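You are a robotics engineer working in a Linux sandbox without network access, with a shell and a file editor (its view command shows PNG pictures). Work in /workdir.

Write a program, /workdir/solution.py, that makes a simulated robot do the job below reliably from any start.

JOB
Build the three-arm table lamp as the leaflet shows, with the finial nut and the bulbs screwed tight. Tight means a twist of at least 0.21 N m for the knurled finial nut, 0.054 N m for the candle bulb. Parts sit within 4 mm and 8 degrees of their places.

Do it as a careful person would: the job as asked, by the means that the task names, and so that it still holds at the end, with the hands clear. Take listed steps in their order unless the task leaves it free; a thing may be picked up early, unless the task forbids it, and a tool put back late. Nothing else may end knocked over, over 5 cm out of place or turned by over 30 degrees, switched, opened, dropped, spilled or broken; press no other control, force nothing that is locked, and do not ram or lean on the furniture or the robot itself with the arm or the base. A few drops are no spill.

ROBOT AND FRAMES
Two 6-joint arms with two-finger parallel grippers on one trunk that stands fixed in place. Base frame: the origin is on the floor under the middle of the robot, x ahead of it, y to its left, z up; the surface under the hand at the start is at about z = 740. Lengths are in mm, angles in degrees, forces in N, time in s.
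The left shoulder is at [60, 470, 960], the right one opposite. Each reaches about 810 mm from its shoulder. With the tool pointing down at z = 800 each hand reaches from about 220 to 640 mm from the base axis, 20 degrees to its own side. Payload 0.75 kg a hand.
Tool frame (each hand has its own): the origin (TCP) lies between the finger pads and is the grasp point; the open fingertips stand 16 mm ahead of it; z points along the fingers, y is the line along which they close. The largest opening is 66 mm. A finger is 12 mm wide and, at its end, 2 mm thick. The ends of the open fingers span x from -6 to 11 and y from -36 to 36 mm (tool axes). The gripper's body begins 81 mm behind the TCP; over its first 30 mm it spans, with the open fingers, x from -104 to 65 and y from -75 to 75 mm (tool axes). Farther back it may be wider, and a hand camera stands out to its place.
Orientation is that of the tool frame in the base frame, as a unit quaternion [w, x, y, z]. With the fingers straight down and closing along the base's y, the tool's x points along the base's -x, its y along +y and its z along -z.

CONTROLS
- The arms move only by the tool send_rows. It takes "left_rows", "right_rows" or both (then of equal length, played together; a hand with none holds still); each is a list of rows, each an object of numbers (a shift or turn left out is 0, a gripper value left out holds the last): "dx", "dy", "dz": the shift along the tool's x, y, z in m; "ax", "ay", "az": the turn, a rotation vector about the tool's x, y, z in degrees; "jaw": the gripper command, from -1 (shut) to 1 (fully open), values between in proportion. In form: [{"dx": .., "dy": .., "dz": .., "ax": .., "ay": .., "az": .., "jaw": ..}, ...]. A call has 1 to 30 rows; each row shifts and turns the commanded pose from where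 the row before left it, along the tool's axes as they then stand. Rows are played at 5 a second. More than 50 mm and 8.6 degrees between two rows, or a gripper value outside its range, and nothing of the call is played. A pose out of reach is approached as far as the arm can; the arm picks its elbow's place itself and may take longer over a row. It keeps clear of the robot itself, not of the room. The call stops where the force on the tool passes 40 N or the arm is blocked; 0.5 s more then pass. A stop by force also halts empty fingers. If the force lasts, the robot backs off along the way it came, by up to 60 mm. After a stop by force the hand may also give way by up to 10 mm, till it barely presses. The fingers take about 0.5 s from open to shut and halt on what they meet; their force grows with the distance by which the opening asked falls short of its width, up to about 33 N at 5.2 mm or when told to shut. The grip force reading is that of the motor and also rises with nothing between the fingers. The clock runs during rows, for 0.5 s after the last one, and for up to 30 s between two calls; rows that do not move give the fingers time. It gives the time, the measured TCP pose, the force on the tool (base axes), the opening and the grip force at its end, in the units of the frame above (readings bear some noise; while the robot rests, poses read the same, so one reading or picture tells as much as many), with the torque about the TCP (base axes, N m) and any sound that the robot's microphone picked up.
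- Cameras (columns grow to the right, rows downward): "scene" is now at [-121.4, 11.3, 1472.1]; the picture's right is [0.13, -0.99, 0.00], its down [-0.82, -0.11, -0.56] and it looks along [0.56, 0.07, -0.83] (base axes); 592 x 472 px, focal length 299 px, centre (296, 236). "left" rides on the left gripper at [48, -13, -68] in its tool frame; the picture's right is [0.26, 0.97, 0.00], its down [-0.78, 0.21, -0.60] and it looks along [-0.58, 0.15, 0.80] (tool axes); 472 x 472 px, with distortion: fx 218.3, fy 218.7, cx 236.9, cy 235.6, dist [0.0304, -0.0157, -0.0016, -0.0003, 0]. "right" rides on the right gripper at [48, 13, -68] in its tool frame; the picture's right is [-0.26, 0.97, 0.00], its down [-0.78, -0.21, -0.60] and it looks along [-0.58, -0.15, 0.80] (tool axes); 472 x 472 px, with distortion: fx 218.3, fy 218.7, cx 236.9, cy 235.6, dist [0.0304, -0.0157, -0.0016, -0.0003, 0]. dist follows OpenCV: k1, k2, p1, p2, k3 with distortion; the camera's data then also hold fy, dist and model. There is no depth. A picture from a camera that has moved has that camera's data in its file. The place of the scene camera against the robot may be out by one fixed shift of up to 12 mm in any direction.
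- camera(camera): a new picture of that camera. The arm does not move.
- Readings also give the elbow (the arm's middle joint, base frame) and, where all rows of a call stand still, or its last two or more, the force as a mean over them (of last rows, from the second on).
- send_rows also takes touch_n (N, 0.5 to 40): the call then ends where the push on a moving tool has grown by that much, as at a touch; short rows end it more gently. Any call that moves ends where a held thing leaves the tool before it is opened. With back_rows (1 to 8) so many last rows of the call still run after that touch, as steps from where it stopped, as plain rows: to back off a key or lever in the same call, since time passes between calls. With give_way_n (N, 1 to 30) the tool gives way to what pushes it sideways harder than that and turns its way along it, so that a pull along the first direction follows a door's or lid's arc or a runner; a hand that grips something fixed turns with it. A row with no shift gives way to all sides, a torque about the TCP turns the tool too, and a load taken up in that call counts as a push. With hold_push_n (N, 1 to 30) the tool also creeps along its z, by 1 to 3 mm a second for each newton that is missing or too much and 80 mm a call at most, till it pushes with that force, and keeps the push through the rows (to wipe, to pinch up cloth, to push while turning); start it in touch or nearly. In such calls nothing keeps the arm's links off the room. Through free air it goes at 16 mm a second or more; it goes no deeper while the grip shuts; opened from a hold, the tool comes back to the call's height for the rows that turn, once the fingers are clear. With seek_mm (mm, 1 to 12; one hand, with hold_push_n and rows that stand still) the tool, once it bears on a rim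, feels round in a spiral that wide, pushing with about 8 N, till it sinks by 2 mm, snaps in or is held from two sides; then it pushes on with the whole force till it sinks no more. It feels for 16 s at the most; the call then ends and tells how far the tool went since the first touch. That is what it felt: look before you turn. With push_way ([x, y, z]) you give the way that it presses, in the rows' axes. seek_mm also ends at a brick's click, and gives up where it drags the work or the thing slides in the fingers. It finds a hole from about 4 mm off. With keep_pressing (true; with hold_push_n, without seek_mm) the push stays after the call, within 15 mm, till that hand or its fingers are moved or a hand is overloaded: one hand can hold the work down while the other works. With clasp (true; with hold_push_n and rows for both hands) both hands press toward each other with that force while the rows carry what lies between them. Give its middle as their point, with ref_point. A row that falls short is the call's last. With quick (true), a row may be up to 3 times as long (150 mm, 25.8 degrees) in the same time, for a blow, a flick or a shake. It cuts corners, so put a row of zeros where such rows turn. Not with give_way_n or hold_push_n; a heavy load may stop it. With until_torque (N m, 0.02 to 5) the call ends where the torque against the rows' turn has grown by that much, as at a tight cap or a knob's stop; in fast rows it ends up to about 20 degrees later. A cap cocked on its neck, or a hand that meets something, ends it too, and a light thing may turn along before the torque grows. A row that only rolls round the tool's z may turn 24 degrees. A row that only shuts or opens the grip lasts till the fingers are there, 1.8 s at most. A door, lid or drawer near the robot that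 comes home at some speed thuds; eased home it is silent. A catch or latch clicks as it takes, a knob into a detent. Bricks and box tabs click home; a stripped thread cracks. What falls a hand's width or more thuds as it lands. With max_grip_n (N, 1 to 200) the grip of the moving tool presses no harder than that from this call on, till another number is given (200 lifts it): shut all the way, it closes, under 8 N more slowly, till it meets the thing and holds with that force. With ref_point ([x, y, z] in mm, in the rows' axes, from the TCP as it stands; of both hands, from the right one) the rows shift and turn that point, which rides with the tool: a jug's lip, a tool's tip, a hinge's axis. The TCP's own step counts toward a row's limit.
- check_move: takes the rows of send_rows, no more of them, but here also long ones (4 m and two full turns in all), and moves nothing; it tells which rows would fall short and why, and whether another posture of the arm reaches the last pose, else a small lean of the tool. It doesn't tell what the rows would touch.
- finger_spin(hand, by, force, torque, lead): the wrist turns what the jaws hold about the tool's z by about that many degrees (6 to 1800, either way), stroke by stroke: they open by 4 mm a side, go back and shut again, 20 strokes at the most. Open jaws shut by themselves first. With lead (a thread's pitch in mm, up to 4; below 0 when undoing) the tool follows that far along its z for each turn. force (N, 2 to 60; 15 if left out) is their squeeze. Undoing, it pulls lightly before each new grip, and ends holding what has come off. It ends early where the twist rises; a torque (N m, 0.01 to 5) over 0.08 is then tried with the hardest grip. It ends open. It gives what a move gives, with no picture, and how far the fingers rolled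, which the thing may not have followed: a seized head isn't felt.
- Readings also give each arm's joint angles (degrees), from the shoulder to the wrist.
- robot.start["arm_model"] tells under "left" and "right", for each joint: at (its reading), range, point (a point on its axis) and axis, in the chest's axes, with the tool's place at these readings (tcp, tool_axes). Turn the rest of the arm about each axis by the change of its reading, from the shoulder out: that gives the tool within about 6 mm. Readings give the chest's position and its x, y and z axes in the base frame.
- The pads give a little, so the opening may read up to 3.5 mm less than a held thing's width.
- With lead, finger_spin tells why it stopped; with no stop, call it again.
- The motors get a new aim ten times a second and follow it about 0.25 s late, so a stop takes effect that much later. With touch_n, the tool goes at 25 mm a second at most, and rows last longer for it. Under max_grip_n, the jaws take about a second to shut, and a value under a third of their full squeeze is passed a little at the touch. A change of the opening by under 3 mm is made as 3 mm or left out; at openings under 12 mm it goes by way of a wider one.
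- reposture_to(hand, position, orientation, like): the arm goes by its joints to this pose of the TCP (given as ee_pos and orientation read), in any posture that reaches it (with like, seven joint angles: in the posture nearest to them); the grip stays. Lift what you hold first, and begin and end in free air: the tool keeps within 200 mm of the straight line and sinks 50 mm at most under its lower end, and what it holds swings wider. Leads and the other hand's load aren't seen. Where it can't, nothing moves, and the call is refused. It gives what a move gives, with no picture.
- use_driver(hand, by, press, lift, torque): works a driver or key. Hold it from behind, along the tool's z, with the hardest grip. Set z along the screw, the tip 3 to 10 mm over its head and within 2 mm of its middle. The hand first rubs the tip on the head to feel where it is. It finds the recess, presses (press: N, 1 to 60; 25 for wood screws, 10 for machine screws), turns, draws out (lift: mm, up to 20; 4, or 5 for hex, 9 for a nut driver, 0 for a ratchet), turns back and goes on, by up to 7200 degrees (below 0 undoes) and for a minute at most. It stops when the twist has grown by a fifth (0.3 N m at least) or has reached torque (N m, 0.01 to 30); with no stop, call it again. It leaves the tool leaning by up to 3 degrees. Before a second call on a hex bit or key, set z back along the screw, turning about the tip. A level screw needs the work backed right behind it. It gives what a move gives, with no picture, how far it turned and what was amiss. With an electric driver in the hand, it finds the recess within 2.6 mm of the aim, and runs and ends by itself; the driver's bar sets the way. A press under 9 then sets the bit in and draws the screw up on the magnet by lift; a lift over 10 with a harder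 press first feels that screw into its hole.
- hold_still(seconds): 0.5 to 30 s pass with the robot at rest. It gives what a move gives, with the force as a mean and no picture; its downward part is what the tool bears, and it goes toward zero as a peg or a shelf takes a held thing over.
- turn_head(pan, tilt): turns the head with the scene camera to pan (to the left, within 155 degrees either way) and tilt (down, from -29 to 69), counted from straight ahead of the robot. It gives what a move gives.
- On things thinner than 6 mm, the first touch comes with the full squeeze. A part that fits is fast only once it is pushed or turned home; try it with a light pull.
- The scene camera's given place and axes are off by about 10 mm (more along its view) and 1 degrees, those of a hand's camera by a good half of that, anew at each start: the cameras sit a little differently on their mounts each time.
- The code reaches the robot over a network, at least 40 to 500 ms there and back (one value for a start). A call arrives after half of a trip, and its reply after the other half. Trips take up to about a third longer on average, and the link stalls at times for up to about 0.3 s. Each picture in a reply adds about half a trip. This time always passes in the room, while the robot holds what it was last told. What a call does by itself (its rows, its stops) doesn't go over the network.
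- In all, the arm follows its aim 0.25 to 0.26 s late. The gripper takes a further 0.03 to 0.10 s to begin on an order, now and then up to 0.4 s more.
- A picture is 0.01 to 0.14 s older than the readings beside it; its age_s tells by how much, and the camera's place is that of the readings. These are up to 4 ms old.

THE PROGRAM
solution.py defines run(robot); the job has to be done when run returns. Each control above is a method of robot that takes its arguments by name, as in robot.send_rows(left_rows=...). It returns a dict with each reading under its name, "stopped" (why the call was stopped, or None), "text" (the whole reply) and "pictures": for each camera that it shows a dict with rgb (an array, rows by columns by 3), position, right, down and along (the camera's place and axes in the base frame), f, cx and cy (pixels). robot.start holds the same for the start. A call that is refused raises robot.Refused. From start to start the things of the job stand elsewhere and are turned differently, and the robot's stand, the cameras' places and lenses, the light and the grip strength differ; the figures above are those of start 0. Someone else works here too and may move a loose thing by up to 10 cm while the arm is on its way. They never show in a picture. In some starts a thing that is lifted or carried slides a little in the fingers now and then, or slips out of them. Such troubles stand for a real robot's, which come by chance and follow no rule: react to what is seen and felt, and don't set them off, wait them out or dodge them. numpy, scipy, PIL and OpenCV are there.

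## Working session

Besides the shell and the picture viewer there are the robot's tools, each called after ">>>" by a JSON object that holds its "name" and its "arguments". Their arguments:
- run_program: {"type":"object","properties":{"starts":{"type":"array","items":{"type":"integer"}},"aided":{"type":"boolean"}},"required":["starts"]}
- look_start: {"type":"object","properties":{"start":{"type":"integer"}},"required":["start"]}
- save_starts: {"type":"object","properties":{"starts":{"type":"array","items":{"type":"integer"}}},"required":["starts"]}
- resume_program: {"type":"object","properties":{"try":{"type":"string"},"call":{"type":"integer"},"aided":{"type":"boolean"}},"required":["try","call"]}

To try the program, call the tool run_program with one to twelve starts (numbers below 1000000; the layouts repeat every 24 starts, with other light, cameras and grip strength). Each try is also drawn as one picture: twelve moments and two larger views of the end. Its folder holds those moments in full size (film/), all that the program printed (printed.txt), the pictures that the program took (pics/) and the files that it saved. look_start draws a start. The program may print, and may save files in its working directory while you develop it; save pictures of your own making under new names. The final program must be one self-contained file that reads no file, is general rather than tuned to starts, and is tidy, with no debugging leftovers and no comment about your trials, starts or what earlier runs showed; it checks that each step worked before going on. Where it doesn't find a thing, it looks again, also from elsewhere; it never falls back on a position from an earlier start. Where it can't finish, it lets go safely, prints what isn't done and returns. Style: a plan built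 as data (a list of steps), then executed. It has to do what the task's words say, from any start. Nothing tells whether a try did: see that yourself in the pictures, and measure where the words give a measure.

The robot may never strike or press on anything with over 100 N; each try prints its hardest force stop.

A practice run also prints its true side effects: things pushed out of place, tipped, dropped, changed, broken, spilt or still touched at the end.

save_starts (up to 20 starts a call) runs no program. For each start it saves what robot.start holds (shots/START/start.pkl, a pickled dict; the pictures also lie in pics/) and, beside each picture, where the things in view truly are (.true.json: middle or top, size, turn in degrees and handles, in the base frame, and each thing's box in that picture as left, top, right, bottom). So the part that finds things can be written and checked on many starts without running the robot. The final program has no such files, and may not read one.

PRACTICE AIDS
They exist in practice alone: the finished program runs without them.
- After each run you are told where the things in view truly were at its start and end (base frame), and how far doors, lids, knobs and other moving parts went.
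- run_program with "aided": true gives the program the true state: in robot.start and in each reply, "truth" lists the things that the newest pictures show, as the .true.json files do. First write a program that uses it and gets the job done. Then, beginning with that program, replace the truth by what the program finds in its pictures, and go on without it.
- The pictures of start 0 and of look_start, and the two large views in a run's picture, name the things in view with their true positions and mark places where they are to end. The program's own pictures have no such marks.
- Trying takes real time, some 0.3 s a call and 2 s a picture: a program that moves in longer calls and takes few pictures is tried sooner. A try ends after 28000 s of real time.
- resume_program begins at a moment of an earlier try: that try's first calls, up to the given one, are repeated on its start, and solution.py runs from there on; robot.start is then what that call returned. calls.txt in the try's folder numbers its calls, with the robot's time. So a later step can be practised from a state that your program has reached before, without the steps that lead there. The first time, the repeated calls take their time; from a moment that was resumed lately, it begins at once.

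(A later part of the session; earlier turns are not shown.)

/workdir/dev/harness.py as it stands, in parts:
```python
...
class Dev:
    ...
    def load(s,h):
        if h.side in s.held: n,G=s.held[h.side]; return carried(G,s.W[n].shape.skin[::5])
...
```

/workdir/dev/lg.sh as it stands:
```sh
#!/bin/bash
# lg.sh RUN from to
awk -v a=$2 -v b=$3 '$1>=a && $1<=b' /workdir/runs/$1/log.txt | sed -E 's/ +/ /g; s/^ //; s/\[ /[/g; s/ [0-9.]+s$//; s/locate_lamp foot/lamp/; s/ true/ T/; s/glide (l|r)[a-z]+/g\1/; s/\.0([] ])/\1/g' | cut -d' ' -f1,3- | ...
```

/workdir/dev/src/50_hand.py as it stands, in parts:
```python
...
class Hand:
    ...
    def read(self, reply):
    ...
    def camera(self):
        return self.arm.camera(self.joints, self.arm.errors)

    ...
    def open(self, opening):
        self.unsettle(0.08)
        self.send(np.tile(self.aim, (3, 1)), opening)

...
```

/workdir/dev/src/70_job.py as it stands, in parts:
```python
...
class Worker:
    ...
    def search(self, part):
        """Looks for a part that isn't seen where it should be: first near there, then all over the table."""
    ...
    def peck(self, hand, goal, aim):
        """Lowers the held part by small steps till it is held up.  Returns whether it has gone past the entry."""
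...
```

View /workdir/dev/a.png

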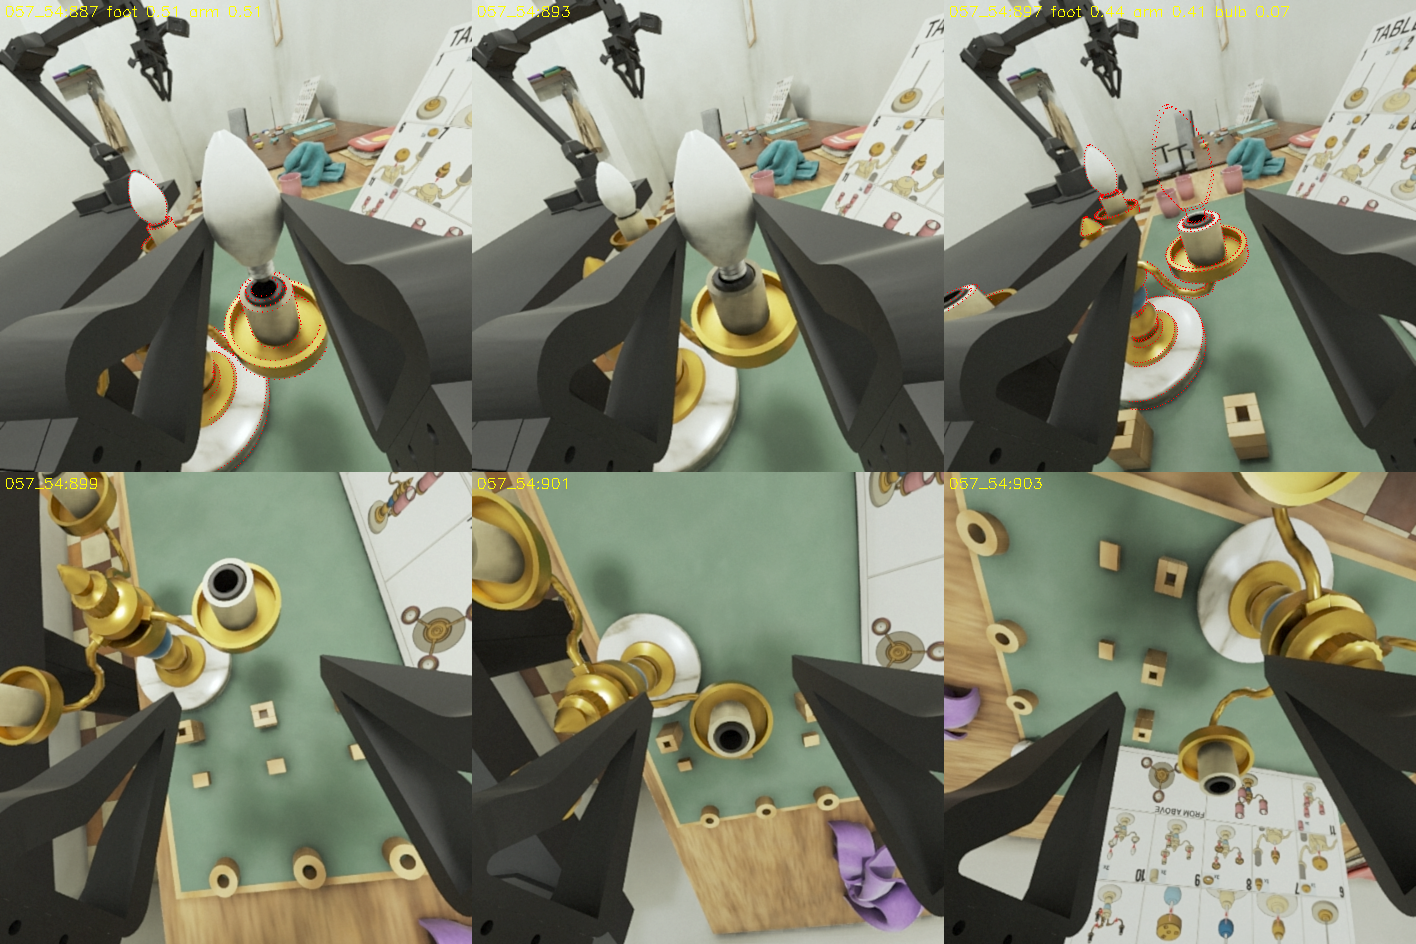

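```bash
cd /workdir/dev; cat > bs.py <<'E'
import glob,re,sys
rows=[]
for d in sorted(glob.glob('/workdir/runs/0[45]*_start*')):
    try: L=open(d+'/log.txt').read().split('\n')
    except: continue
    lean=None;peck=None;last=None
    for i,l in enumerate(L):
        if 'plan bulb held' in l:
            m=re.search(r'(left|right) lean +(\d+) camera (\w+)',l); lean=m.groups(); peck=None; n=0
        if 'PECK bulb' in l: peck=re.sub(' +',' ',l.split('PECK bulb')[1]); n+=1
        if 'find_on_seat bulb' in l and peck:
            s=float(re.search(r'sup ([\d.]+)',l).group(1)); st=re.search(r'\[(.*?)\]',l).group(1).split()
            rows.append((int(lean[1]),lean[0][0],lean[2],d[-11:].replace('_start',':'),l.split()[0],n,peck.split('] ',1)[1][:24],s,' '.join(st[:5]))); peck=None
import collections
c=collections.defaultdict(list)
for r in rows: c[r[0]//10*10,r[2]].append(r[7]>0.2)
for k in sorted(c): print(k,sum(c[k]),'/',len(c[k]))
for r in sorted(rows):
    if r[0]>=80 or r[7]<0.25: print(*r)
E
python3 bs.py
```

```text
(30, 'up') 1 / 1
(60, 'up') 9 / 9
(70, 'up') 9 / 9
(80, 'up') 6 / 6
(90, 'up') 28 / 31
(100, 'up') 6 / 6
(110, 'up') 1 / 1
80 r up 056:33 859 1 [-0.3 -0.7 -5.3] True 0.57 -0.3 0.5 -0.6 0.3 -0.8
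82 r up 056:39 874 1 [-0.4 0.3 -5.2] True 0.41 -0.0 0.4 -0.4 0.2 -0.2
82 r up 056:42 819 1 [-0.3 1.3 -5.9] True 0.57 0.4 0.5 -0.7 0.6 -0.1
83 r up 056:34 788 1 [-0.6 0.5 -5.1] True 0.47 0.4 0.4 -1.7 0.1 -0.1
83 r up 057:44 892 1 [-0.1 -0.4 -6.2] True 0.46 0.3 -0.3 -2.0 0.8 0.4
83 r up 057:53 951 1 [-0.3 0.3 -4.5] True 0.5 0.1 0.3 -1.0 0.4 -0.4
90 r up 056:41 759 1 [-0.0 -0.1 -7.3] True 0.36 0.5 -0.6 -1.8 -0.6 0.5
90 r up 056:43 996 1 [-0.3 0.3 -7.3] True 0.41 0.4 -0.1 -2.0 0.3 0.3
90 r up 057:44 980 1 [-0.9 0.8 -7.1] True 0.48 0.3 0.5 -1.4 -0.0 0.1
91 r up 056:33 766 1 [ 0.3 0.0 -6.5] True 0.46 0.1 -0.2 -2.0 0.5 0.1
91 r up 056:34 884 1 [-0.8 -0.2 -5.3] True 0.45 0.7 -0.6 -2.0 0.1 0.6
91 r up 056:35 875 1 [ 0.0 0.0 -5.2] True 0.33 0.3 -0.0 -1.7 -0.7 0.6
91 r up 056:37 866 1 [-0.1 -0.3 -4.7] True 0.49 0.8 0.2 -2.7 -0.3 0.7
91 r up 057:49 1023 1 [-0.2 0.2 -5.0] True 0.47 0.8 0.5 -2.9 -0.8 0.3
94 r up 057:47 955 1 [-0.0 -0.1 -8.1] True 0.31 -0.5 1.0 -0.9 0.6 -0.8
96 r up 057:48 764 1 [ 1.0 1.2 -2.7] True 0.08 -0.1 -0.2 -0.3 0.5 0.0
97 r up 056:36 709 1 [ 0.4 0.9 -5.3] True 0.52 0.2 -0.2 -2.4 -1.3 0.1
97 r up 056:38 1078 1 [-0.5 0.0 -5.4] True 0.39 0.3 0.4 -1.4 -0.2 0.4
97 r up 057:50 819 1 [-0.1 -0.3 -5.9] True 0.45 0.2 -0.4 -1.2 -0.9 0.1
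98 r up 056:32 732 1 [ 0.1 0.3 -6.9] True 0.25 -0.0 0.3 -1.0 -0.1 -0.2
98 r up 056:33 955 1 [-0.7 -0.1 -7.0] True 0.45 0.6 0.5 -2.0 -0.1 0.7
98 r up 056:35 981 1 [-0.0 0.3 -6.9] True 0.43 0.7 -0.2 -2.2 -0.8 0.3
98 r up 056:37 949 1 [ 1.1 0.1 -4.7] True 0.48 0.3 0.1 -2.2 -0.1 0.4
98 r up 056:40 928 1 [ 0.7 -0.2 -6.2] True 0.55 0.2 0.2 -1.5 -0.3 0.1
98 r up 056:42 957 8 [ 2.2 -2.1 -3.3] True 0.08 -0.3 0.3 -1.5 -0.1 -0.2
98 r up 057:44 1068 1 [-0.1 -0.0 -5.4] True 0.51 1.0 0.1 -2.6 0.2 1.2
98 r up 057:46 897 1 [-0.4 -0.4 -6.4] True 0.56 0.8 0.5 -2.3 -0.3 0.5
98 r up 057:51 979 1 [ 0.4 0.1 -4.8] True 0.41 0.5 0.4 -1.9 -0.7 0.5
98 r up 057:53 855 1 [-0.5 0.0 -6.2] True 0.39 0.3 0.1 -2.0 -0.6 0.2
99 r up 056:32 904 1 [ 0.4 0.4 -4.6] True 0.28 0.1 0.3 -1.4 -0.6 0.1
99 r up 056:34 997 1 [ 0.1 0.7 -5.4] True 0.59 0.9 0.1 -2.5 0.2 1.1
99 r up 056:38 990 1 [-0.3 -0.4 -6.4] True 0.4 -0.0 0.2 -2.1 1.2 -0.2
99 r up 057:47 868 1 [ 0.3 0.2 -5.6] True 0.41 0.4 0.4 -2.0 -0.2 0.0
99 r up 057:50 906 1 [-0.0 -0.4 -6.9] True 0.46 0.4 -0.3 -2.1 0.2 0.2
99 r up 057:51 890 1 [ 0.3 0.2 -6.0] True 0.51 0.8 -0.1 -2.1 0.6 0.8
99 r up 057:54 897 1 [ 0.3 0.3 -5.1] True 0.07 0.3 0.3 1.5 -0.7 0.5
99 r up 057:55 879 1 [ 0.3 -0.2 -4.6] True 0.5 -0.0 0.7 -0.8 0.8 0.1
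100 r up 057:49 925 1 [-1.0 0.1 -7.5] True 0.53 0.3 0.4 -1.7 0.5 0.6
104 r up 057:47 1040 1 [ 0.3 -0.2 -5.6] True 0.44 0.2 -0.0 -1.6 0.3 0.9
105 r up 056:36 883 1 [ 0.2 -0.1 -5.2] True 0.41 0.3 0.8 -2.2 -0.3 0.7
105 r up 057:46 988 1 [-0.4 0.9 -4.9] True 0.41 0.4 0.3 -1.9 0.7 0.7
106 r up 056:35 1072 1 [-0.4 0.2 -7.4] True 0.35 0.5 0.4 -2.0 -0.0 1.1
106 r up 056:39 963 1 [-0.5 -0.2 -6.3] True 0.27 0.3 -0.7 -1.3 -0.3 0.2
113 r up 056:40 1024 1 [ 0.4 0.4 -5.3] True 0.38 0.4 0.1 -1.4 0.3 1.0
```

```bash
cd /workdir/dev; sed -n 888,899p ../runs/057_start54/calls.txt | cut -c1-300; cat wrap.py; cat build.py; ls exp; ls ../runs/057_start54 | head -80 | tr '\n' ' '
```

```text
888 1848.8 s send_rows
889 1850.7 s send_rows
890 1852.5 s send_rows
891 1854.3 s send_rows
892 1856.1 s send_rows
893 1856.2 s camera
894 1858.2 s send_rows
895 1859.7 s send_rows
896 1862.1 s send_rows
897 1862.2 s camera
898 1866.1 s send_rows
899 1866.2 s camera


# ================================================================== development wrapper
import pickle, time, traceback, os
from PIL import Image
np.set_printoptions(suppress=True, linewidth=200, precision=1, floatmode="fixed")
TRUE_NAMES={'lamp foot':'foot','brass stem':'stem','china bead':'bead','lamp hub':'hub','hub cover':'cover','lamp arm':'arm','drip pan':'pan','candle sleeve':'sleeve','tulip shade':'shade'}
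class Dev: job=None; n=0; last=None; truth=[]; out=None; crops=[]; records=[]; depth=0; number=0
def say(*a): print(f"{Dev.n:4d} {Dev.last['clock']:6.0f}",*a,file=Dev.out,flush=True)
def things_of(t):
    if isinstance(t,dict): return t['things'] if 'things' in t else [x for v in t.values() for x in things_of(v)]
    return [x for v in t for x in ([v] if 'name' in v else things_of(v))]
class Spy:
    def __init__(s,robot): s.r=robot; s.start=robot.start; s.Refused=robot.Refused; Dev.last=robot.start if 'clock' in robot.start else dict(clock=0)
    def __getattr__(s,name):
        def call(**kw):
            r=getattr(s.r,name)(**kw); Dev.n+=1
            if 'left_ee_pos' in r: Dev.last=r
            if r.get('truth') and name=='camera': Dev.truth=things_of(r['truth'])
            if r.get('stopped'): say('STOPPED',r['stopped'])
            for k in r:
                if 'sound' in k or 'out of reach' in k: say('NOTE',k,r[k])
            return r
        return call
def crop(v,parts,text,size=200,others=()):
    px=v.pixels(np.vstack([p.skin for p in parts])); px=px[(px>-500).all(1)]; px=np.clip(px,-20,492) if len(px) else np.zeros((1,2)); c=(px.min(0)+px.max(0))/2; r=max((px.max(0)-px.min(0)).max()/2*1.2,25); s=size/(2*r); o=c-r
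    im=cv2.warpAffine(np.clip((v.rgb/255)**.75*255,0,255).astype(np.uint8),np.array([[s,0,(.5-o[0])*s-.5],[0,s,(.5-o[1])*s-.5]]),(size,size),flags=cv2.INTER_LINEAR)
    L=sight(v,[(p.shape,p.pose) for p in parts],others)
    for p in v.pixels(L.points):
        q=np.round((p-o+.5)*s-.5).astype(int)
        if (q>=0).all() and (q<size).all(): im[q[1],q[0]]=(255,0,0)
    cv2.putText(im,text,(2,12),0,.4,(0,0,0),3); cv2.putText(im,text,(2,12),0,.4,(255,255,255),1); return im
def flush_crops(name):
    if Dev.crops:
        ims=Dev.crops+[0*Dev.crops[0]]*(-len(Dev.crops)%8); Image.fromarray(np.vstack([np.hstack(ims[i:i+8]) for i in range(0,len(ims),8)])).save(f'crops_{name}.jpg',quality=88)
    pickle.dump(Dev.records,open(f'fits_{name}.pkl','wb')); Dev.crops=[]; Dev.records=[]
def true_of(part):
    T=[t for t in Dev.truth if TRUE_NAMES.get(t['name'])==part.kind]
    if not T: return ''
    c=lambda t:np.array(t['centre'],float); t=min(T,key=lambda t:length(c(t)-part.middle)); F=[t for t in Dev.truth if t['name']=='lamp foot']
    d=part.middle-c(t)
    return f"true {c(t)} tilt {t['tilt']}"+(f" relerr {d-(Dev.job.foot.middle-c(F[0]))}" if F and part.kind!='foot' else f" err {d}")
def logged(name):
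    inner=globals()[name]
    def outer(parts,views,axes,spread,others=(),*a,**k):
        Dev.depth+=1; t=time.process_time()
        try: f=inner(parts,views,axes,spread,others,*a,**k)
        finally: Dev.depth-=1
        import sys; who=sys._getframe(1).f_code.co_name
        if Dev.depth==0 and who not in('settle','kept','<listcomp>') and views and not(who=='find_lamp' and len(views)==1):
            parts=[getattr(p,'part',p) for p in parts]
            moved=[Part(p.kind,f.motion@p.pose) for p in parts]
            say('  ',who,parts[0].kind,f.step,f'sup {f.support:.2f}/{f.latest:.2f} n{f.lines}',true_of(moved[0]),f'{time.process_time()-t:.1f}s')
            Dev.records.append(dict(who=who,parts=[(p.kind,p.pose) for p in parts],others=[(p.kind,p.pose) for p in others],axes=axes,spread=spread,step=f.step,support=f.support,truth=Dev.truth,
                views=[(v.number,v.arm.side,v.joints,v.opening,v.focal,v.centre,v.distortion) for v in views]))
            Dev.crops.append(crop(views[-1],moved,f'{views[-1].number} {who[:9]} {parts[0].kind} {f.support:.2f}',others=others))
        return f
    globals()[name]=outer
logged('fit'); logged('best_fit'); Tracing.kind='tracing'
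def patch(cls,name,before=None,after=None):
    inner=getattr(cls,name)
    def outer(*a,**k):
        if before: before(*a,**k)
        r=inner(*a,**k)
        if after: after(r,*a,**k)
        return r
    setattr(cls,name,outer)
def keep(v,h):
    v.number=Dev.n; os.makedirs('views',exist_ok=True); pickle.dump((cv2.imencode('.png',v.rgb,[cv2.IMWRITE_PNG_COMPRESSION,1])[1],(v.number,v.arm.side,v.joints,v.opening,v.focal,v.centre,v.distortion),Dev.truth),open(f'views/{Dev.n}.pkl','wb'))
patch(Hand,'look',after=keep)
def feel(h): return f"F {np.array(Dev.last[h.side+'_wrist_force'])} w {h.opening}"
patch(Hand,'glide',after=lambda r,h,T,speed=.4,free=True:say('   glide',h.side,h.pose[:3,3],'miss',h.pose[:3,3]-T[:3,3],f'{length(to_step(inverse(T)@h.pose)[3:]):.1f}',feel(h)))
patch(Hand,'swing',after=lambda r,h,c,o=None:say('   swing',h.side,len(c),h.pose[:3,3],h.joints.round().astype(int),'miss',h.pose[:3,3]-h.arm.tool(c[-1])[:3,3]))
patch(Hand,'twirl',after=lambda r,h,c,d,*a,**k:say('   twirl',h.side,round(d),f'q6 {h.joints[5]:.0f} z {h.pose[2,3]:.1f} twist {-h.twist:.2f}',feel(h)))
def _tr(r,h,poses,speed=.4,free=True):
    import sys
    if sys._getframe(2).f_code.co_name=='stroke': say('   twirl',h.side,-1,f'q6 {h.joints[5]:.0f} z {h.pose[2,3]:.1f} twist {-h.twist:.2f}',feel(h),'miss',h.pose[:3,3]-poses[-1][:3,3])
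patch(Hand,'trace',after=_tr)
patch(Tracing,'kept',after=lambda r,s,v:say('   kept',s.part.kind,f'{r:.2f}',len(s.lines[0])))
patch(Planner,'stroke',after=lambda r,s,p:say(' stroke',p.kind,r[0].side,f'lean {angle_between(r[1][:3,2],-UP):.0f} arc',r[2],'span',s.spans(p.middle)))
patch(Hand,'shut',after=lambda r,h,f:say('   shut',h.side,feel(h),Dev.last[h.side+'_gripper_force']))
patch(Planner,'next_leg',after=lambda r,s,part,goal:say(' plan',part.kind,'held' if part.host in s.hands else 'loose',part.middle,'->',r[1].pose[:3,3],r[0].hand.side,f'lean {angle_between((r[1].pose@r[0].grasp)[:3,2],-UP):.0f} camera {"up" if (r[1].pose@r[0].grasp)[2,0]>0 else "down"} cost {r[0].cost:.0f}',np.array(r[0].openings,float)))
patch(Worker,'peck',after=lambda r,s,h,g,aim:say('  PECK',h.load.kind,np.array(aim)[:2],g.offset(h.load)-UP*g.entry,r))
patch(Worker,'search',before=lambda s,p:say(' SEARCH',p.kind,p.middle),after=lambda r,s,p:say(' FOUND',p.kind,p.middle,p.pose[:3,2],true_of(p)))
Dev.troubles=0
def _t(s,*a): say('TROUBLE',*a)
patch(Trouble,'__init__',before=_t)
def _g(job):
    Dev.troubles+=1
    if Dev.troubles>=MAX_TROUBLES: raise Done
patch(Worker,'shun_attempt',after=lambda r,job:_g(job))
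MAX_TROUBLES=10
Dev.moves=[]
def _b(h,path,speed=1.0,free=True,opening=None): h._was=dict(side=h.side,m0=h.motors.copy(),aim0=h.aim.copy(),way0=h.way.copy(),lag0=h.lag.copy(),trim=h.trim.copy(),target=np.array(path)[-1],speed=speed,free=free,load=h.load and h.load.kind)
def _a(r,h,*a,**k): Dev.moves.append(dict(h.__dict__.pop('_was'),m1=h.motors.copy(),aim1=h.aim.copy(),way1=h.way.copy(),n=Dev.n,F=Dev.last[h.side+'_wrist_force']))
patch(Hand,'follow',before=_b,after=_a)
def dump(job):
    P=job.room.parts; host=lambda p:None if p.host is None else p.host.side if p.host in job.hands else P.index(p.host)
    return dict(parts=[(p.kind,p.seat,host(p),p.support,p.lost,p.tight,p.fallen,p.twist) for p in P],fixed=job.room.fixed,mat=job.room.mat.__dict__,site=job.site,shunned=job.planner.shunned,n=Dev.n,
        hands=[({k:v for k,v in h.__dict__.items() if k not in('robot','arm','load','view','tracing','goal')},h.arm.__dict__) for h in job.hands])
def restore(job,S):
    P=[Part(k,seat,None,sup,lost,tight=tight,**dict(zip(('fallen','twist'),rest))) for k,seat,_,sup,lost,tight,*rest in S['parts']]
    for p,e in zip(P,S['parts']):
        p.host=None if e[2] is None else job.hands[e[2]=='right'] if isinstance(e[2],str) else P[e[2]]
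        if isinstance(e[2],str): p.host.load=p
    mat=Mat.__new__(Mat); mat.__dict__.update(S['mat']); job.room=Room(mat,P,S['fixed']); job.planner=Planner(job.room,job.hands); job.foot=job.planner.foot; job.site=S['site']; job.planner.shunned=S['shunned']; Dev.n=S['n']
    for h,(d,a) in zip(job.hands,S['hands']): h.__dict__.update(d); h.trim=d.get('trim',d.get('gear_play')); h.arm.__dict__.update(a)
    for h in job.hands:
        if len(h.lag)==12: st=length((h.arm.links(h.joints)[2][:3,3]-h.arm.shoulder)[:2]); h.lag=np.r_[h.lag,1]; h.lag[1]-=.0033*(310-st); D=np.eye(13)*.06; D[:12,:12]=h.doubt; h.doubt=D
real_carry_out,real_run=carry_out,run
class Done(BaseException): pass
def carry_out(job,step):
    Dev.job=job; k=Dev.number; Dev.number+=1
    if RESUME and k==0:
        restore(job,pickle.load(open(RESUME[0],'rb')))
    if RESUME and k<RESUME[1]: return True
    if k>=STOP: raise Done
    if job.room: pickle.dump(dump(job),open(f'state_{k}.pkl','wb'))
    say('STEP',k,*step,f'cpu {time.process_time():.0f}')
    try: return real_carry_out(job,step)
    finally:
        flush_crops(k)
        if k==0 and job.room: say('found',' '.join(f'{p.kind}:{p.support:.2f}' for p in job.room.parts))
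def run(robot):
    global RESUME,STOP
    Dev.out=open('log.txt','w'); RESUME=RESUMES.get(os.getcwd().split('_')[-1]) if robot.start.get('clock',9)>1 else None
    if RESUME: STOP=RESUME[2]
    if 'left_ee_pos' not in robot.start:
        S=pickle.load(open(RESUME[0],'rb')); robot.start.update({f'{s}_{k}':v for s in('left','right') for k,v in dict(orientation=[0,0,1,0],ee_pos=[300,0,1000],gripper_width=66,torque=[0,0,0],wrist_force=[0,0,0]).items()})
    try: real_run(Spy(robot))
    except Done: pickle.dump(dump(Dev.job),open(f'state_{STOP if Dev.troubles<MAX_TROUBLES else 98}.pkl','wb')); say('STEP',STOP,'(stop)')
    except Exception: say(traceback.format_exc()); print(traceback.format_exc()[-500:])
    pickle.dump(Dev.moves,open('moves.pkl','wb')); say('END',f'cpu {time.process_time():.0f}')
"""build.py final | dev [stop] [RUN:STEP[:STOP] ...] | exp RUN STEP FILE"""
import sys,glob,pickle
code=''.join(open(f).read() for f in sorted(glob.glob('/workdir/dev/src/*.py'))); a=sys.argv[1:]
def entry(run,step,stop=99):
    f=f'/workdir/runs/{run}/state_{step}.pkl'; print('resume',run,'call',pickle.load(open(f,'rb'))['n']); return run.split('_')[1],(f,int(step),int(stop))
if a[0]=='dev':
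    stop=[x for x in a[1:] if x.isdigit()]
    code+=f"\nRESUMES,STOP={dict(entry(*x.split(':')) for x in a[1:] if ':' in x)},{stop[0] if stop else 99}\n"+open('/workdir/dev/wrap.py').read()
    code+=''.join(open(x).read() for x in a[1:] if x.endswith('.py'))
if a[0]=='exp':
    code+=f"\nRESUMES,STOP={dict([entry(a[1],a[2])])},99\n"+open('/workdir/dev/wrap.py').read()
    code+=open(a[3]).read()+f"\nJob.experiment=experiment; PLAN[{a[2]}:]=[('experiment',)]; ATTEMPTS=1; Job.give_up=lambda s:None\n"
compile(code,'solution.py','exec'); open('/workdir/solution.py','w').write(code)
keepout.py
mishap.py
mishap2.py
peck.py
shapes.py
stops.py
torque.py
torque2.py
calls.txt crops_1.jpg crops_10.jpg crops_11.jpg crops_12.jpg crops_13.jpg crops_14.jpg crops_15.jpg crops_16.jpg crops_17.jpg crops_18.jpg crops_19.jpg crops_2.jpg crops_20.jpg crops_21.jpg crops_3.jpg crops_4.jpg crops_5.jpg crops_6.jpg crops_7.jpg crops_8.jpg film film.png fits_0.pkl fits_1.pkl fits_10.pkl fits_11.pkl fits_12.pkl fits_13.pkl fits_14.pkl fits_15.pkl fits_16.pkl fits_17.pkl fits_18.pkl fits_19.pkl fits_2.pkl fits_20.pkl fits_21.pkl fits_3.pkl fits_4.pkl fits_5.pkl fits_6.pkl fits_7.pkl fits_8.pkl fits_9.pkl log.txt moves.pkl pics printed.txt solution.py state_1.pkl state_10.pkl state_11.pkl state_12.pkl state_13.pkl state_14.pkl state_15.pkl state_16.pkl state_17.pkl state_18.pkl state_19.pkl state_2.pkl state_20.pkl state_21.pkl state_3.pkl state_4.pkl state_5.pkl state_6.pkl state_7.pkl state_8.pkl state_9.pkl views 
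```

```bash
cd /workdir/dev; cat > /workdir/solution.py <<'E'
import numpy as np
from PIL import Image
def run(robot):
    ims=[]
    def snap(t):
        r=robot.camera(camera='right'); ims.append(r['pictures']['right']['rgb'])
    def go(rows,t,**k):
        r=robot.send_rows(right_rows=rows,**k); print(t,r['right_ee_pos'],r['right_wrist_force'],r['right_gripper_width'],[ (k,r[k]) for k in r if 'sound' in k]); snap(t)
    snap('0')
    go([dict(jaw=49.5/33-1),{},{}],'open')
    go([dict(dz=-0.005)]*2+[{}],'back10')
    go([dict(dz=-0.01)]*4+[{}],'back50')
    Image.fromarray(np.hstack(ims)).save('x.png')
E
./lg.sh 057_start45 1 2000 | grep -n "STEP\|TROUBLE\|SEARCH\|FOUND\|PECK\|plan" | cut -d: -f2- | sed -n '/STEP 6/,$p' | head -70
```

```text
302 STEP 6 mount arm 1 cpu 77
302 plan arm loose [438 -261.7 801.4] -> [415.6 -109.8 878.3] right lean 5 camera up cost 6 [27 27]
315 plan arm held [436.6 -261.9 849.1] -> [415.6 -109.8 878.3] right lean 10 camera up cost 7 [0 27]
327 PECK arm [0 0] [0.8 0.2 -0.3] False
333 PECK arm [-0.5 -0.5] [0.1 0.9 -1.1] False
339 PECK arm [-0.2 -1] [0.5 -0.5 -0.9] False
348 PECK arm [-0.8 -1] [0.2 -0.4 -1.2] False
354 PECK arm [-0.2 -2] [-0.7 -1.8 -1] False
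361 PECK arm [-0.8 1.8] [-0.7 2.8 -1.7] False
369 PECK arm [-1.2 0.5] [-1.8 0.6 -1.8] False
374 PECK arm [0.8 -2.2] [1 -1.2 -1.6] False
380 PECK arm [0.8 2] [0.2 1.1 -1.8] False
388 PECK arm [0.5 -2.8] [0.2 -2.5 -1.1] False
395 PECK arm [1 2.5] [1.4 4.5 -2.5] False
401 PECK arm [1 2.2] [1.5 5.1 -2.7] False
409 PECK arm [1 2.2] [1.7 2.9 -2] False
415 PECK arm [-1.2 -0.5] [-1 -0.8 -1.9] False
422 PECK arm [-1.2 1.8] [-0.8 3.5 -2.6] False
431 PECK arm [2 1] [1.8 2.1 -3.1] False
438 PECK arm [-1.2 1.8] [-0.6 2.9 -3.3] False
445 PECK arm [1.5 -2.8] [-0.6 1 -3.1] False
445 TROUBLE the arm won't go on
446 SEARCH foot [420.4 -127.9 828]
458 FOUND foot [420.7 -128.1 829.7] [0 0 1] T [417 -129 829] tilt 0 err [3.7 0.9 0.7]
458 plan arm held [352.9 -471.8 1075] -> [438.2 -134.4 878.4] right lean 13 camera up cost 5 [0 27]
472 PECK arm [0 0] [1.3 0.2 -4.5] False
480 PECK arm [-0.5 0.2] [1.3 0.8 -4.5] True
490 PECK arm [-0.5 0] [5.1 -5 -4.8] True
496 TROUBLE the arm isn't on its seat
496 SEARCH arm [480.3 -150.9 882.6]
556 TROUBLE the arm isn't to be found
556 SEARCH arm [480.3 -150.9 882.6]
617 TROUBLE the arm isn't to be found
617 SEARCH arm [480.3 -150.9 882.6]
678 TROUBLE the arm isn't to be found
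678 SEARCH arm [480.3 -150.9 882.6]
739 TROUBLE the arm isn't to be found
739 SEARCH arm [480.3 -150.9 882.6]
800 TROUBLE the arm isn't to be found
800 SEARCH arm [480.3 -150.9 882.6]
861 TROUBLE the arm isn't to be found
```

>>> {"name": "resume_program", "arguments": {"try": "057_start54", "call": 894}}

```text
start 54: the program ran to its end; ended at 1863 s after 7 calls; force stops 0; side effects: none; picture: runs/058_start54/film.png
truly, at the start (base frame, mm): lamp foot middle [510.0, -60.0, 829.0], turned -89.0 degrees; brass stem middle [594.0, -173.0, 767.0], turned -74.0 degrees; china bead middle [594.0, 105.0, 764.0], turned -173.0 degrees; lamp hub middle [444.0, 51.0, 762.0], turned -2.0 degrees; hub cover middle [370.0, -54.0, 756.0], turned -89.0 degrees; lamp arm middle [383.0, -274.0, 800.0], turned -89.0 degrees; drip pan middle [344.0, 176.0, 755.0], turned 167.0 degrees; candle sleeve middle [537.0, 71.0, 763.0], turned 89.0 degrees; tulip shade middle [386.0, 262.0, 783.0], turned -89.0 degrees; lamp arm middle [478.0, -272.0, 800.0], turned -89.0 degrees; drip pan middle [482.0, 178.0, 755.0], turned -89.0 degrees; candle sleeve middle [609.0, -17.0, 763.0], turned -37.0 degrees; tulip shade middle [575.0, 344.0, 774.0], turned -2.0 degrees; lamp arm middle [573.0, -271.0, 800.0], turned -89.0 degrees; drip pan middle [577.0, 179.0, 755.0], turned -89.0 degrees; candle sleeve middle [427.0, -226.0, 763.0], turned -175.0 degrees
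truly, at the end (base frame, mm): lamp foot middle [383.0, -131.0, 829.0], turned -100.0 degrees; brass stem middle [383.0, -131.0, 803.0], turned 110.0 degrees; china bead middle [383.0, -131.0, 836.0], turned -151.0 degrees; lamp hub middle [384.0, -130.0, 864.0], turned -20.0 degrees; hub cover middle [384.0, -131.0, 892.0], turned -54.0 degrees; lamp arm middle [375.0, -67.0, 883.0], turned 97.0 degrees; drip pan middle [479.0, -165.0, 895.0], turned 145.0 degrees; candle sleeve middle [307.0, -196.0, 907.0], turned 48.0 degrees; tulip shade middle [386.0, 263.0, 783.0], turned -89.0 degrees; lamp arm middle [444.0, -152.0, 883.0], turned -20.0 degrees; drip pan middle [370.0, -31.0, 895.0], turned -148.0 degrees; candle sleeve middle [478.0, -164.0, 907.0], turned 1.0 degrees; tulip shade middle [575.0, 344.0, 774.0], turned -2.0 degrees; lamp arm middle [334.0, -172.0, 883.0], turned -140.0 degrees; drip pan middle [307.0, -194.0, 895.0], turned -71.0 degrees; candle sleeve middle [371.0, -31.0, 907.0], turned -178.0 degrees
open [474.7, -171.1, 946.4] [-4.1, -2.1, 1.9] 49.7 []
back10 [478.2, -180.5, 946.3] [0.2, 0.8, 0.4] 49.7 []
back50 [479.6, -220.8, 942.4] [2.5, 1.3, 1.3] 49.7 []
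```

View /workdir/runs/058_start54/x.png

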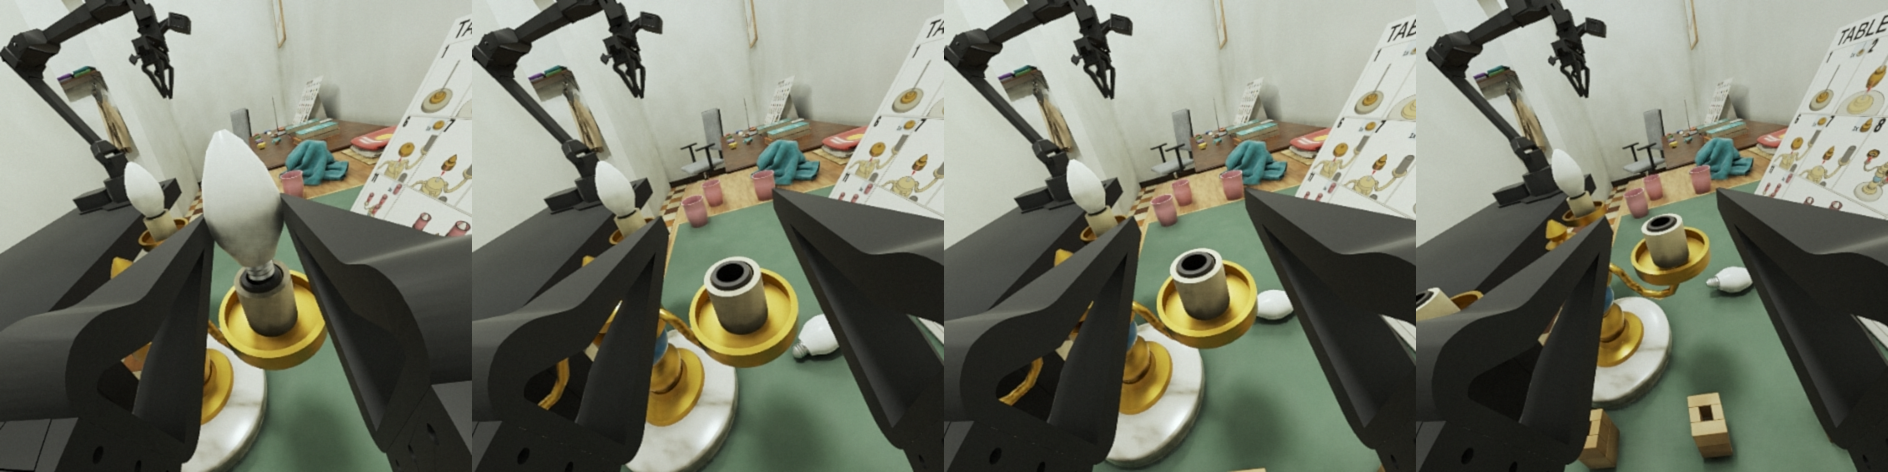

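```bash
cd /workdir/dev; cat > t26.py <<'E'
import pickle,sys,glob
for a in sys.argv[1:]:
    run,n=a.split(':'); d=pickle.load(open(glob.glob(f'/workdir/runs/{run.replace("_","_start")}/views/{n}.pkl')[0],'rb'))
    print(a,len(d[2]),[(t['name'],t['centre'],t['tilt']) for t in d[2] if 'bulb' in t['name'] or 'nut' in t['name']], sorted({t['name'] for t in d[2]}))
E
python3 t26.py 057_54:887 057_54:893 057_54:897 057_54:903 057_54:879; cat src/30_view.py src/40_fit.py
```

```text
057_54:887 16 [] ['brass stem', 'candle sleeve', 'china bead', 'drip pan', 'hub cover', 'lamp arm', 'lamp foot', 'lamp hub', 'tulip shade']
057_54:893 16 [] ['brass stem', 'candle sleeve', 'china bead', 'drip pan', 'hub cover', 'lamp arm', 'lamp foot', 'lamp hub', 'tulip shade']
057_54:897 16 [] ['brass stem', 'candle sleeve', 'china bead', 'drip pan', 'hub cover', 'lamp arm', 'lamp foot', 'lamp hub', 'tulip shade']
057_54:903 16 [] ['brass stem', 'candle sleeve', 'china bead', 'drip pan', 'hub cover', 'lamp arm', 'lamp foot', 'lamp hub', 'tulip shade']
057_54:879 16 [] ['brass stem', 'candle sleeve', 'china bead', 'drip pan', 'hub cover', 'lamp arm', 'lamp foot', 'lamp hub', 'tulip shade']

# ------------------------------------------------------------------ pictures

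class View:
    """A picture from a hand's camera, with the arm's readings at that moment."""

    def __init__(self, arm, picture, joints, opening):
        self.arm, self.joints, self.opening = arm, joints, opening
        self.rgb = np.ascontiguousarray(picture["rgb"], np.uint8)
        self.focal = np.array([picture["f"], picture.get("fy", picture["f"])], float)
        self.centre = np.array([picture["cx"], picture["cy"]], float) - 0.5
        self.distortion = np.array(picture.get("dist", np.zeros(5)), float)
        self.size = np.array(self.rgb.shape[1::-1])
        self.place()

    def place(self):
        self.tool = self.arm.tool(self.joints)
        self.camera = self.arm.camera(self.joints, self.arm.errors)
        self.eye, self.fingers = self.camera[:3, 3], None

    def pixels(self, points):
        """Where points of the room lie in the picture; far outside if they are behind the camera."""
        local = (points - self.eye) @ self.camera[:3, :3]
        x, y = np.moveaxis(local[..., :2] / np.maximum(local[..., 2:], 1e-3), -1, 0)
        k1, k2, p1, p2, _ = self.distortion
        r2 = np.minimum(x * x + y * y, 2.5)
        scale = 1 + k1 * r2 + k2 * r2 * r2
        bent = np.stack([x * scale + 2 * p1 * x * y + p2 * (r2 + 2 * x * x),
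                         y * scale + 2 * p2 * x * y + p1 * (r2 + 2 * y * y)], -1)
        return np.where((local[..., 2:] > 5) & (r2[..., None] < 2.5), bent * self.focal + self.centre, -1e3)

    def slopes(self, pixels):
        """The lines of sight through pixels, as x and y per unit of depth in the camera's frame."""
        matrix = np.array([[self.focal[0], 0, self.centre[0]], [0, self.focal[1], self.centre[1]], [0, 0, 1]])
        return cv2.undistortPoints(np.asarray(pixels, float).reshape(-1, 1, 2), matrix, self.distortion)[:, 0]

    def rays(self, pixels):
        slopes = self.slopes(pixels)
        return unit(np.c_[slopes, np.ones(len(slopes))] @ self.camera[:3, :3].T)

    def hand_distance(self):
        """For every fourth pixel, how far away the hand's own fingers are; infinite where they don't show."""
        if self.fingers is None:
            grid = np.stack(np.meshgrid(*[np.arange(0, size + 3, 4) for size in self.size]), -1)
            rays = self.rays(grid) @ self.tool[:3, :3]
            eye, nearest = carried(inverse(self.tool), self.eye), np.full(len(rays), np.inf)
            for side, (normals, offsets) in itertools.product((1, -1), FINGER_WALLS):
                mirror = np.array([1, side, 1])
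                room = offsets + 0.9 - normals @ (eye * mirror - [0, self.opening / 2, 0])
                speed = (rays * mirror) @ normals.T + 1e-12
                first, last = np.where(speed < 0, room / speed, 0).max(1), np.where(speed > 0, room / speed, 1e3).min(1)
                nearest = np.where(first < last, np.minimum(nearest, first), nearest)
            self.fingers = cv2.erode(nearest.reshape(grid.shape[:2]).astype(np.float32), np.ones((2, 2)), anchor=(0, 0))
        return self.fingers

    def shows(self, pixels, distance=np.inf):
        """Whether something at these pixels, so far away, is in the picture and not behind a finger."""
        inside = ((pixels > 2) & (pixels < self.size - 3)).all(-1)
        cell = np.where(inside[..., None], pixels // 4, 0).astype(int)
        return inside & (self.hand_distance()[cell[..., 1], cell[..., 0]] >= distance)

    def colours(self, pixels):
        """Red, green and blue at a table of pixels."""
        return cv2.remap(self.rgb, pixels.astype(np.float32), None, cv2.INTER_LINEAR) * self.arm.balance


def ramp(value, zero, one):
    return np.clip((value - zero) / (one - zero), 0, 1)


def stuff_map(rgb):
    """For each colour in a table, how well it fits each kind of stuff."""
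    hue, saturation, value = np.moveaxis(cv2.cvtColor(rgb / np.float32(255), cv2.COLOR_RGB2HSV), -1, 0)
    red = (hue + 180) % 360 - 180
    yellow = ramp(hue, 28, 36) * ramp(hue, 80, 66)
    fits = np.zeros((STUFFS,) + hue.shape, np.float32)
    fits[FELT] = ramp(hue, 75, 95) * ramp(hue, 170, 158) * ramp(saturation, 0.07, 0.13)
    fits[BRASS] = yellow * np.maximum(ramp(saturation + (hue - 42) * 0.022, 0.56, 0.7), ramp(value, 0.85, 0.95))
    fits[BRASS] = np.maximum(fits[BRASS], 0.8 * ramp(value, 0.82, 0.92) * ramp(hue, 150, 100))
    fits[BLUE] = ramp(hue, 186, 194) * ramp(hue, 240, 225) * ramp(saturation, 0.15, 0.3)
    fits[PINK] = ramp(red, -50, -35) * ramp(red, 22, 12) * ramp(saturation, 0.08, 0.16) * ramp(value, 0.08, 0.15)
    fits[CLOTH] = ramp(hue, 158, 168) * ramp(hue, 315, 300) * ramp(saturation, 0.15, 0.28)
    fits[WHITE] = ramp(saturation, 0.42, 0.3) * ramp(value, 0.15, 0.28) * np.prod(1 - fits[[FELT, PINK, CLOTH]], 0)
    fits[BLACK] = np.maximum(ramp(value, 0.33, 0.2) * ramp(saturation * value, 0.07, 0.04), ramp(value, 0.2, 0.12))
    fits[STEEL] = ramp(saturation, 0.45, 0.3) * (1 - 0.7 * fits[FELT])
    fits[WOOD] = ramp(hue, 20, 26) * ramp(hue, 48, 42) * ramp(saturation, 0.25, 0.35) * ramp(saturation, 0.85, 0.72)
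    return fits


# ------------------------------------------------------------------ measuring parts in pictures

@dataclass
class Lines:
    """Points on the lines of some parts that should show in one view."""
    view: View
    points: np.ndarray
    normals: np.ndarray     # across the lines, in the picture
    stuff: np.ndarray       # before and beyond each line


def hidden(eye, points, shape, pose):
    """Which of the points a shape hides from the eye."""
    ways, to_middle = points - eye, carried(pose, shape.middle) - eye
    behind = length(np.cross(unit(ways), to_middle)) < shape.reach
    if behind.any():
        back = inverse(pose)
        behind[behind] = shape.meets(carried(back, eye), carried(back, points[behind]))[1] < length(ways[behind]) - 1
    return behind


def sight(view, placed, others, spacing=2.5):
    """The lines that a view should show of the placed shapes, which other parts may hide."""
    found = []
    for shape, pose in placed:
        eye = carried(inverse(pose), view.eye)
        points, across, stuff = shape.edges(eye, spacing * max(length(eye - shape.middle) / view.focal[0], 1))
        found.append((carried(pose, points), across @ pose[:3, :3].T, stuff, np.full(len(points), len(found))))
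    points, across, stuff, owner = map(np.concatenate, zip(*found))
    pixels = view.pixels(points)
    along = unit(view.pixels(points + 0.5 * np.cross(across, unit(points - view.eye))) - pixels)
    normals = along[:, ::-1] * [1, -1]
    normals *= np.sign(np.sum(normals * (view.pixels(points + 0.5 * across) - pixels), 1))[:, None]
    shown = view.shows(pixels, length(points - view.eye))
    for k, (shape, pose) in enumerate([*placed, *[(other.shape, other.pose_in(view)) for other in others]]):
        at_risk = shown & (owner != k)
        shown[at_risk] = ~hidden(view.eye, points[at_risk], shape, pose)
    return Lines(view, points[shown], normals[shown], stuff[shown])


def find_edges(lines, pixels, reach):
    """Searches across each line: the offsets of the edges met, in pixels, and how well each fits the line."""
    offsets = np.arange(-reach - 2.0, reach + 2.1, 0.5)
    across = pixels[:, None] + offsets[:, None] * lines.normals[:, None]
    along = lines.normals[:, None, ::-1] * [1, -1]
    strips = [lines.view.colours(across + side * along) for side in (-1, 0, 1)]
    middle = sum(strips) / 3
    rise = length(middle[:, 5:-3] - middle[:, 3:-5])
    sideways = length(strips[2] - strips[0])[:, 4:-4] / 2
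    before, at, after = rise[:, :-2], rise[:, 1:-1], rise[:, 2:]
    peak = (at > before) & (at >= after)
    places = offsets[5:-5] + 0.25 * np.where(peak, (after - before) / np.maximum(2 * at - before - after, 1e-6), 0)
    worth = peak * ramp(at, 2, 9) * ramp(sideways[:, 1:-1] / (at + 1e-6), 0.9, 0.45) * (0.75 + 0.25 * ramp(at, 9, 40))
    fits = stuff_map(middle)
    for side, (own, far) in enumerate([(slice(2, -8), slice(8, -2)), (slice(8, -2), slice(2, -8))]):
        stuff, border = lines.stuff[:, side], lines.stuff[:, :1] != lines.stuff[:, 1:]
        match = fits[stuff, np.arange(len(pixels))]
        worth *= np.where(stuff[:, None] == NOTHING, 1, np.where(
            border, (0.3 + 0.7 * match[:, own]) * (1 - 0.5 * match[:, far]), 0.7 + 0.3 * match[:, own]))
    return places, worth


@dataclass
class Fit:
    step: np.ndarray        # from where the parts were thought to be to where they are seen, along the given axes
    motion: np.ndarray      # the same in the room
    support: float = 0.0    # the share of their lines that were met by fitting edges
    latest: float = 0.0     # the same in the last picture alone
    lines: int = 0          # how many points of their lines should show


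SWELL, SHAKE = 0.45, 0.3     # how far outlines may seem swollen, in pixels, and earlier pictures be out of place, in mm


def fit(parts, views, axes, spread, others=(), reaches=(5, 2.5, 1.2), leap=np.zeros(6)):
    """Moves parts as one till their lines lie on edges in the pictures, the last picture above all.

    They may be off by `spread` along and about the `axes`, after a first leap.
    `reaches` tells how far, in pixels, each round searches.
    """
    spread = np.r_[np.maximum(spread, 1e-3), SWELL, [SHAKE] * (3 * len(views) - 3), [1e-3] * 3]
    prior = np.r_[leap, np.zeros(len(spread) - 6)]
    unknown, back, nudges = prior.copy(), inverse(axes), 0.05 * np.vstack([np.zeros(6), np.eye(6)])
    sighted = None
    for reach in reaches:
        motion = axes @ from_step(unknown[:6]) @ back
        if sighted is None or length(to_step(back @ inverse(sighted) @ motion @ axes)) > 2.5:
            sighted, placed = motion, [(part.shape, motion @ part.pose) for part in parts]
            seen = [(7 + 3 * k, sight(view, placed, others)) for k, view in enumerate(views)]
        found = []
        for k, lines in seen:
            if len(lines.points) > 3:
                nudged = axes @ shift(unknown[k:k + 3]) @ from_step(unknown[:6] + nudges) @ back
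                pixels = lines.view.pixels(carried(nudged @ inverse(sighted), lines.points))
                slopes = np.zeros((len(lines.points), len(spread)))
                slopes[:, :6] = np.sum((pixels[1:] - pixels[0]) * lines.normals, -1).T / 0.05
                slopes[:, 6], slopes[:, k:k + 3] = (lines.stuff == NOTHING) @ [-1, 1], slopes[:, :3]
                edges = find_edges(lines, pixels[0] + unknown[6] * slopes[:, 6:7] * lines.normals, reach + 1.5)
                found.append((slopes, *edges, np.where(np.diff(lines.stuff), 1, 0.4)))
        if not found:
            return Fit(np.zeros(6), np.eye(4))
        slopes, places, worth, weights = map(np.vstack, zip(*found))
        change = np.zeros(len(spread))
        for width in np.geomspace(reach, max(0.45, reach / 3.5), 6):
            miss = places - (slopes @ change)[:, None]
            pull = worth * np.exp(-0.5 * (miss / width) ** 2)
            pull /= (pull.sum(1, keepdims=True) + 0.25) * (2.4 * width) ** 2
            information = slopes.T @ (slopes * pull.sum(1, keepdims=True)) + np.diag(spread ** -2.0)
            change += np.linalg.solve(information, slopes.T @ (pull * miss).sum(1) - (unknown + change - prior) / spread ** 2)
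        unknown += change
    met = (worth * np.exp(-0.5 * ((places - (slopes @ change)[:, None]) / 0.8) ** 2)).max(1)
    support = np.average(met, weights=weights[:, 0]) * ramp(len(met), 10, 40)
    last = len(found[-1][0])
    latest = np.average(met[-last:], weights=weights[-last:, 0]) if last > 25 else support
    return Fit(unknown[:6], axes @ from_step(unknown[:6]) @ back, support, latest, len(met))


class Tracing:
    """The edges that one picture showed of a held part.  It stands in for the part when later pictures are fitted."""

    def __init__(self, part, view, others):
        self.part, self.shape, self.middle, self.reach = part, self, part.shape.middle, part.shape.reach
        lines = sight(view, [(part.shape, part.pose)], others, 1.2)
        pixels = view.pixels(lines.points)
        places, worth = find_edges(lines, pixels, 2.5)
        worth = worth * np.exp(-0.5 * (places / 1.2) ** 2)
        pixels = pixels + np.take_along_axis(places, worth.argmax(1)[:, None], 1) * lines.normals
        rays, back, plain = view.rays(pixels), inverse(part.pose), worth.max(1) > 0.3
        points = carried(back, view.eye + rays * length(lines.points - view.eye)[:, None])
        across = unit(view.rays(pixels + lines.normals) - rays) @ back[:3, :3].T
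        self.lines = points[plain], across[plain], np.full((plain.sum(), 2), NOTHING)
        self.support = 1.0
        self.support = max(self.kept(view), 0.05)

    @property
    def pose(self):
        return self.part.pose

    def edges(self, eye, spacing):
        return self.lines

    def kept(self, view):
        """The share of the edges that a picture shows in the same place."""
        return fit([self], [view], self.pose, np.full(6, 0.1), reaches=[1.2]).support / self.support


def leaps_along(*spans):
    """Leaps on a grid; each span is one of the six ways to move, and the amounts to try."""
    ways, amounts = zip(*spans)
    return np.array(list(itertools.product(*amounts))) @ np.eye(6)[list(ways)]


def best_fit(parts, views, axes, spread, others, leaps, enough):
    """Fits the parts where they should be, and also after each of the leaps if that isn't borne out well enough."""
    best = fit(parts, views, axes, spread, others, (7, 4, 2, 1.2))
    if best.support < enough and best.lines > 25:
        tried = [fit(parts, views[-1:], axes, 1.5 * np.array(spread), others, (9, 4, 2), leap) for leap in leaps]
        other = fit(parts, views, axes, spread, others, (4, 2, 1.2), max(tried, key=lambda found: found.support).step)
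        if other.support > best.support + 0.05:
            return other
    return best
```

```bash
cd /workdir/dev; cat > exp/raw.py <<'E'
import numpy as np
from PIL import Image
from scipy.spatial.transform import Rotation
def run(robot):
    ims=[]; S={}
    def snap():
        r=robot.camera(camera='right'); ims.append(r['pictures']['right']['rgb'][100:400,150:400])
    def go(rows,t,**k):
        r=robot.send_rows(right_rows=rows,**k); w,*v=r['right_orientation']; S['R']=Rotation.from_quat([*v,w]).as_matrix()
        print(t,r['right_ee_pos'],r['right_wrist_force'],r['right_torque'],r['right_gripper_width'])
    def move(d=(0,0,0),rot=(0,0,0),n=3,t='',ref=(3.3,0,10.8)):
        R=S['R']; a=R.T@np.array(d,float)/1000/n; b=R.T@np.array(rot,float)/n
        go([dict(zip(('dx','dy','dz','ax','ay','az'),map(float,[*a,*b])))]*n+[{}],f'{d}{rot}',ref_point=list(ref))
    go([{}],'start'); snap()
    VARIANT
    snap(); go([dict(jaw=49.5/33-1),{},{}],'open'); snap()
    Image.fromarray(np.hstack(ims)).save('/workdir/dev/a.png' if 0 else 'x.png')
E
cat > raw.sh <<'E'
#!/bin/bash
python3 - "$1" <<'P'
import sys
open('/workdir/solution.py','w').write(open('/workdir/dev/exp/raw.py').read().replace('VARIANT',sys.argv[1]))
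P
E
chmod +x raw.sh; ./raw.sh "move((0,0,-4)); move((0,0,-4)); snap(); move((0,0,5))"
```

```text
(no output)
```

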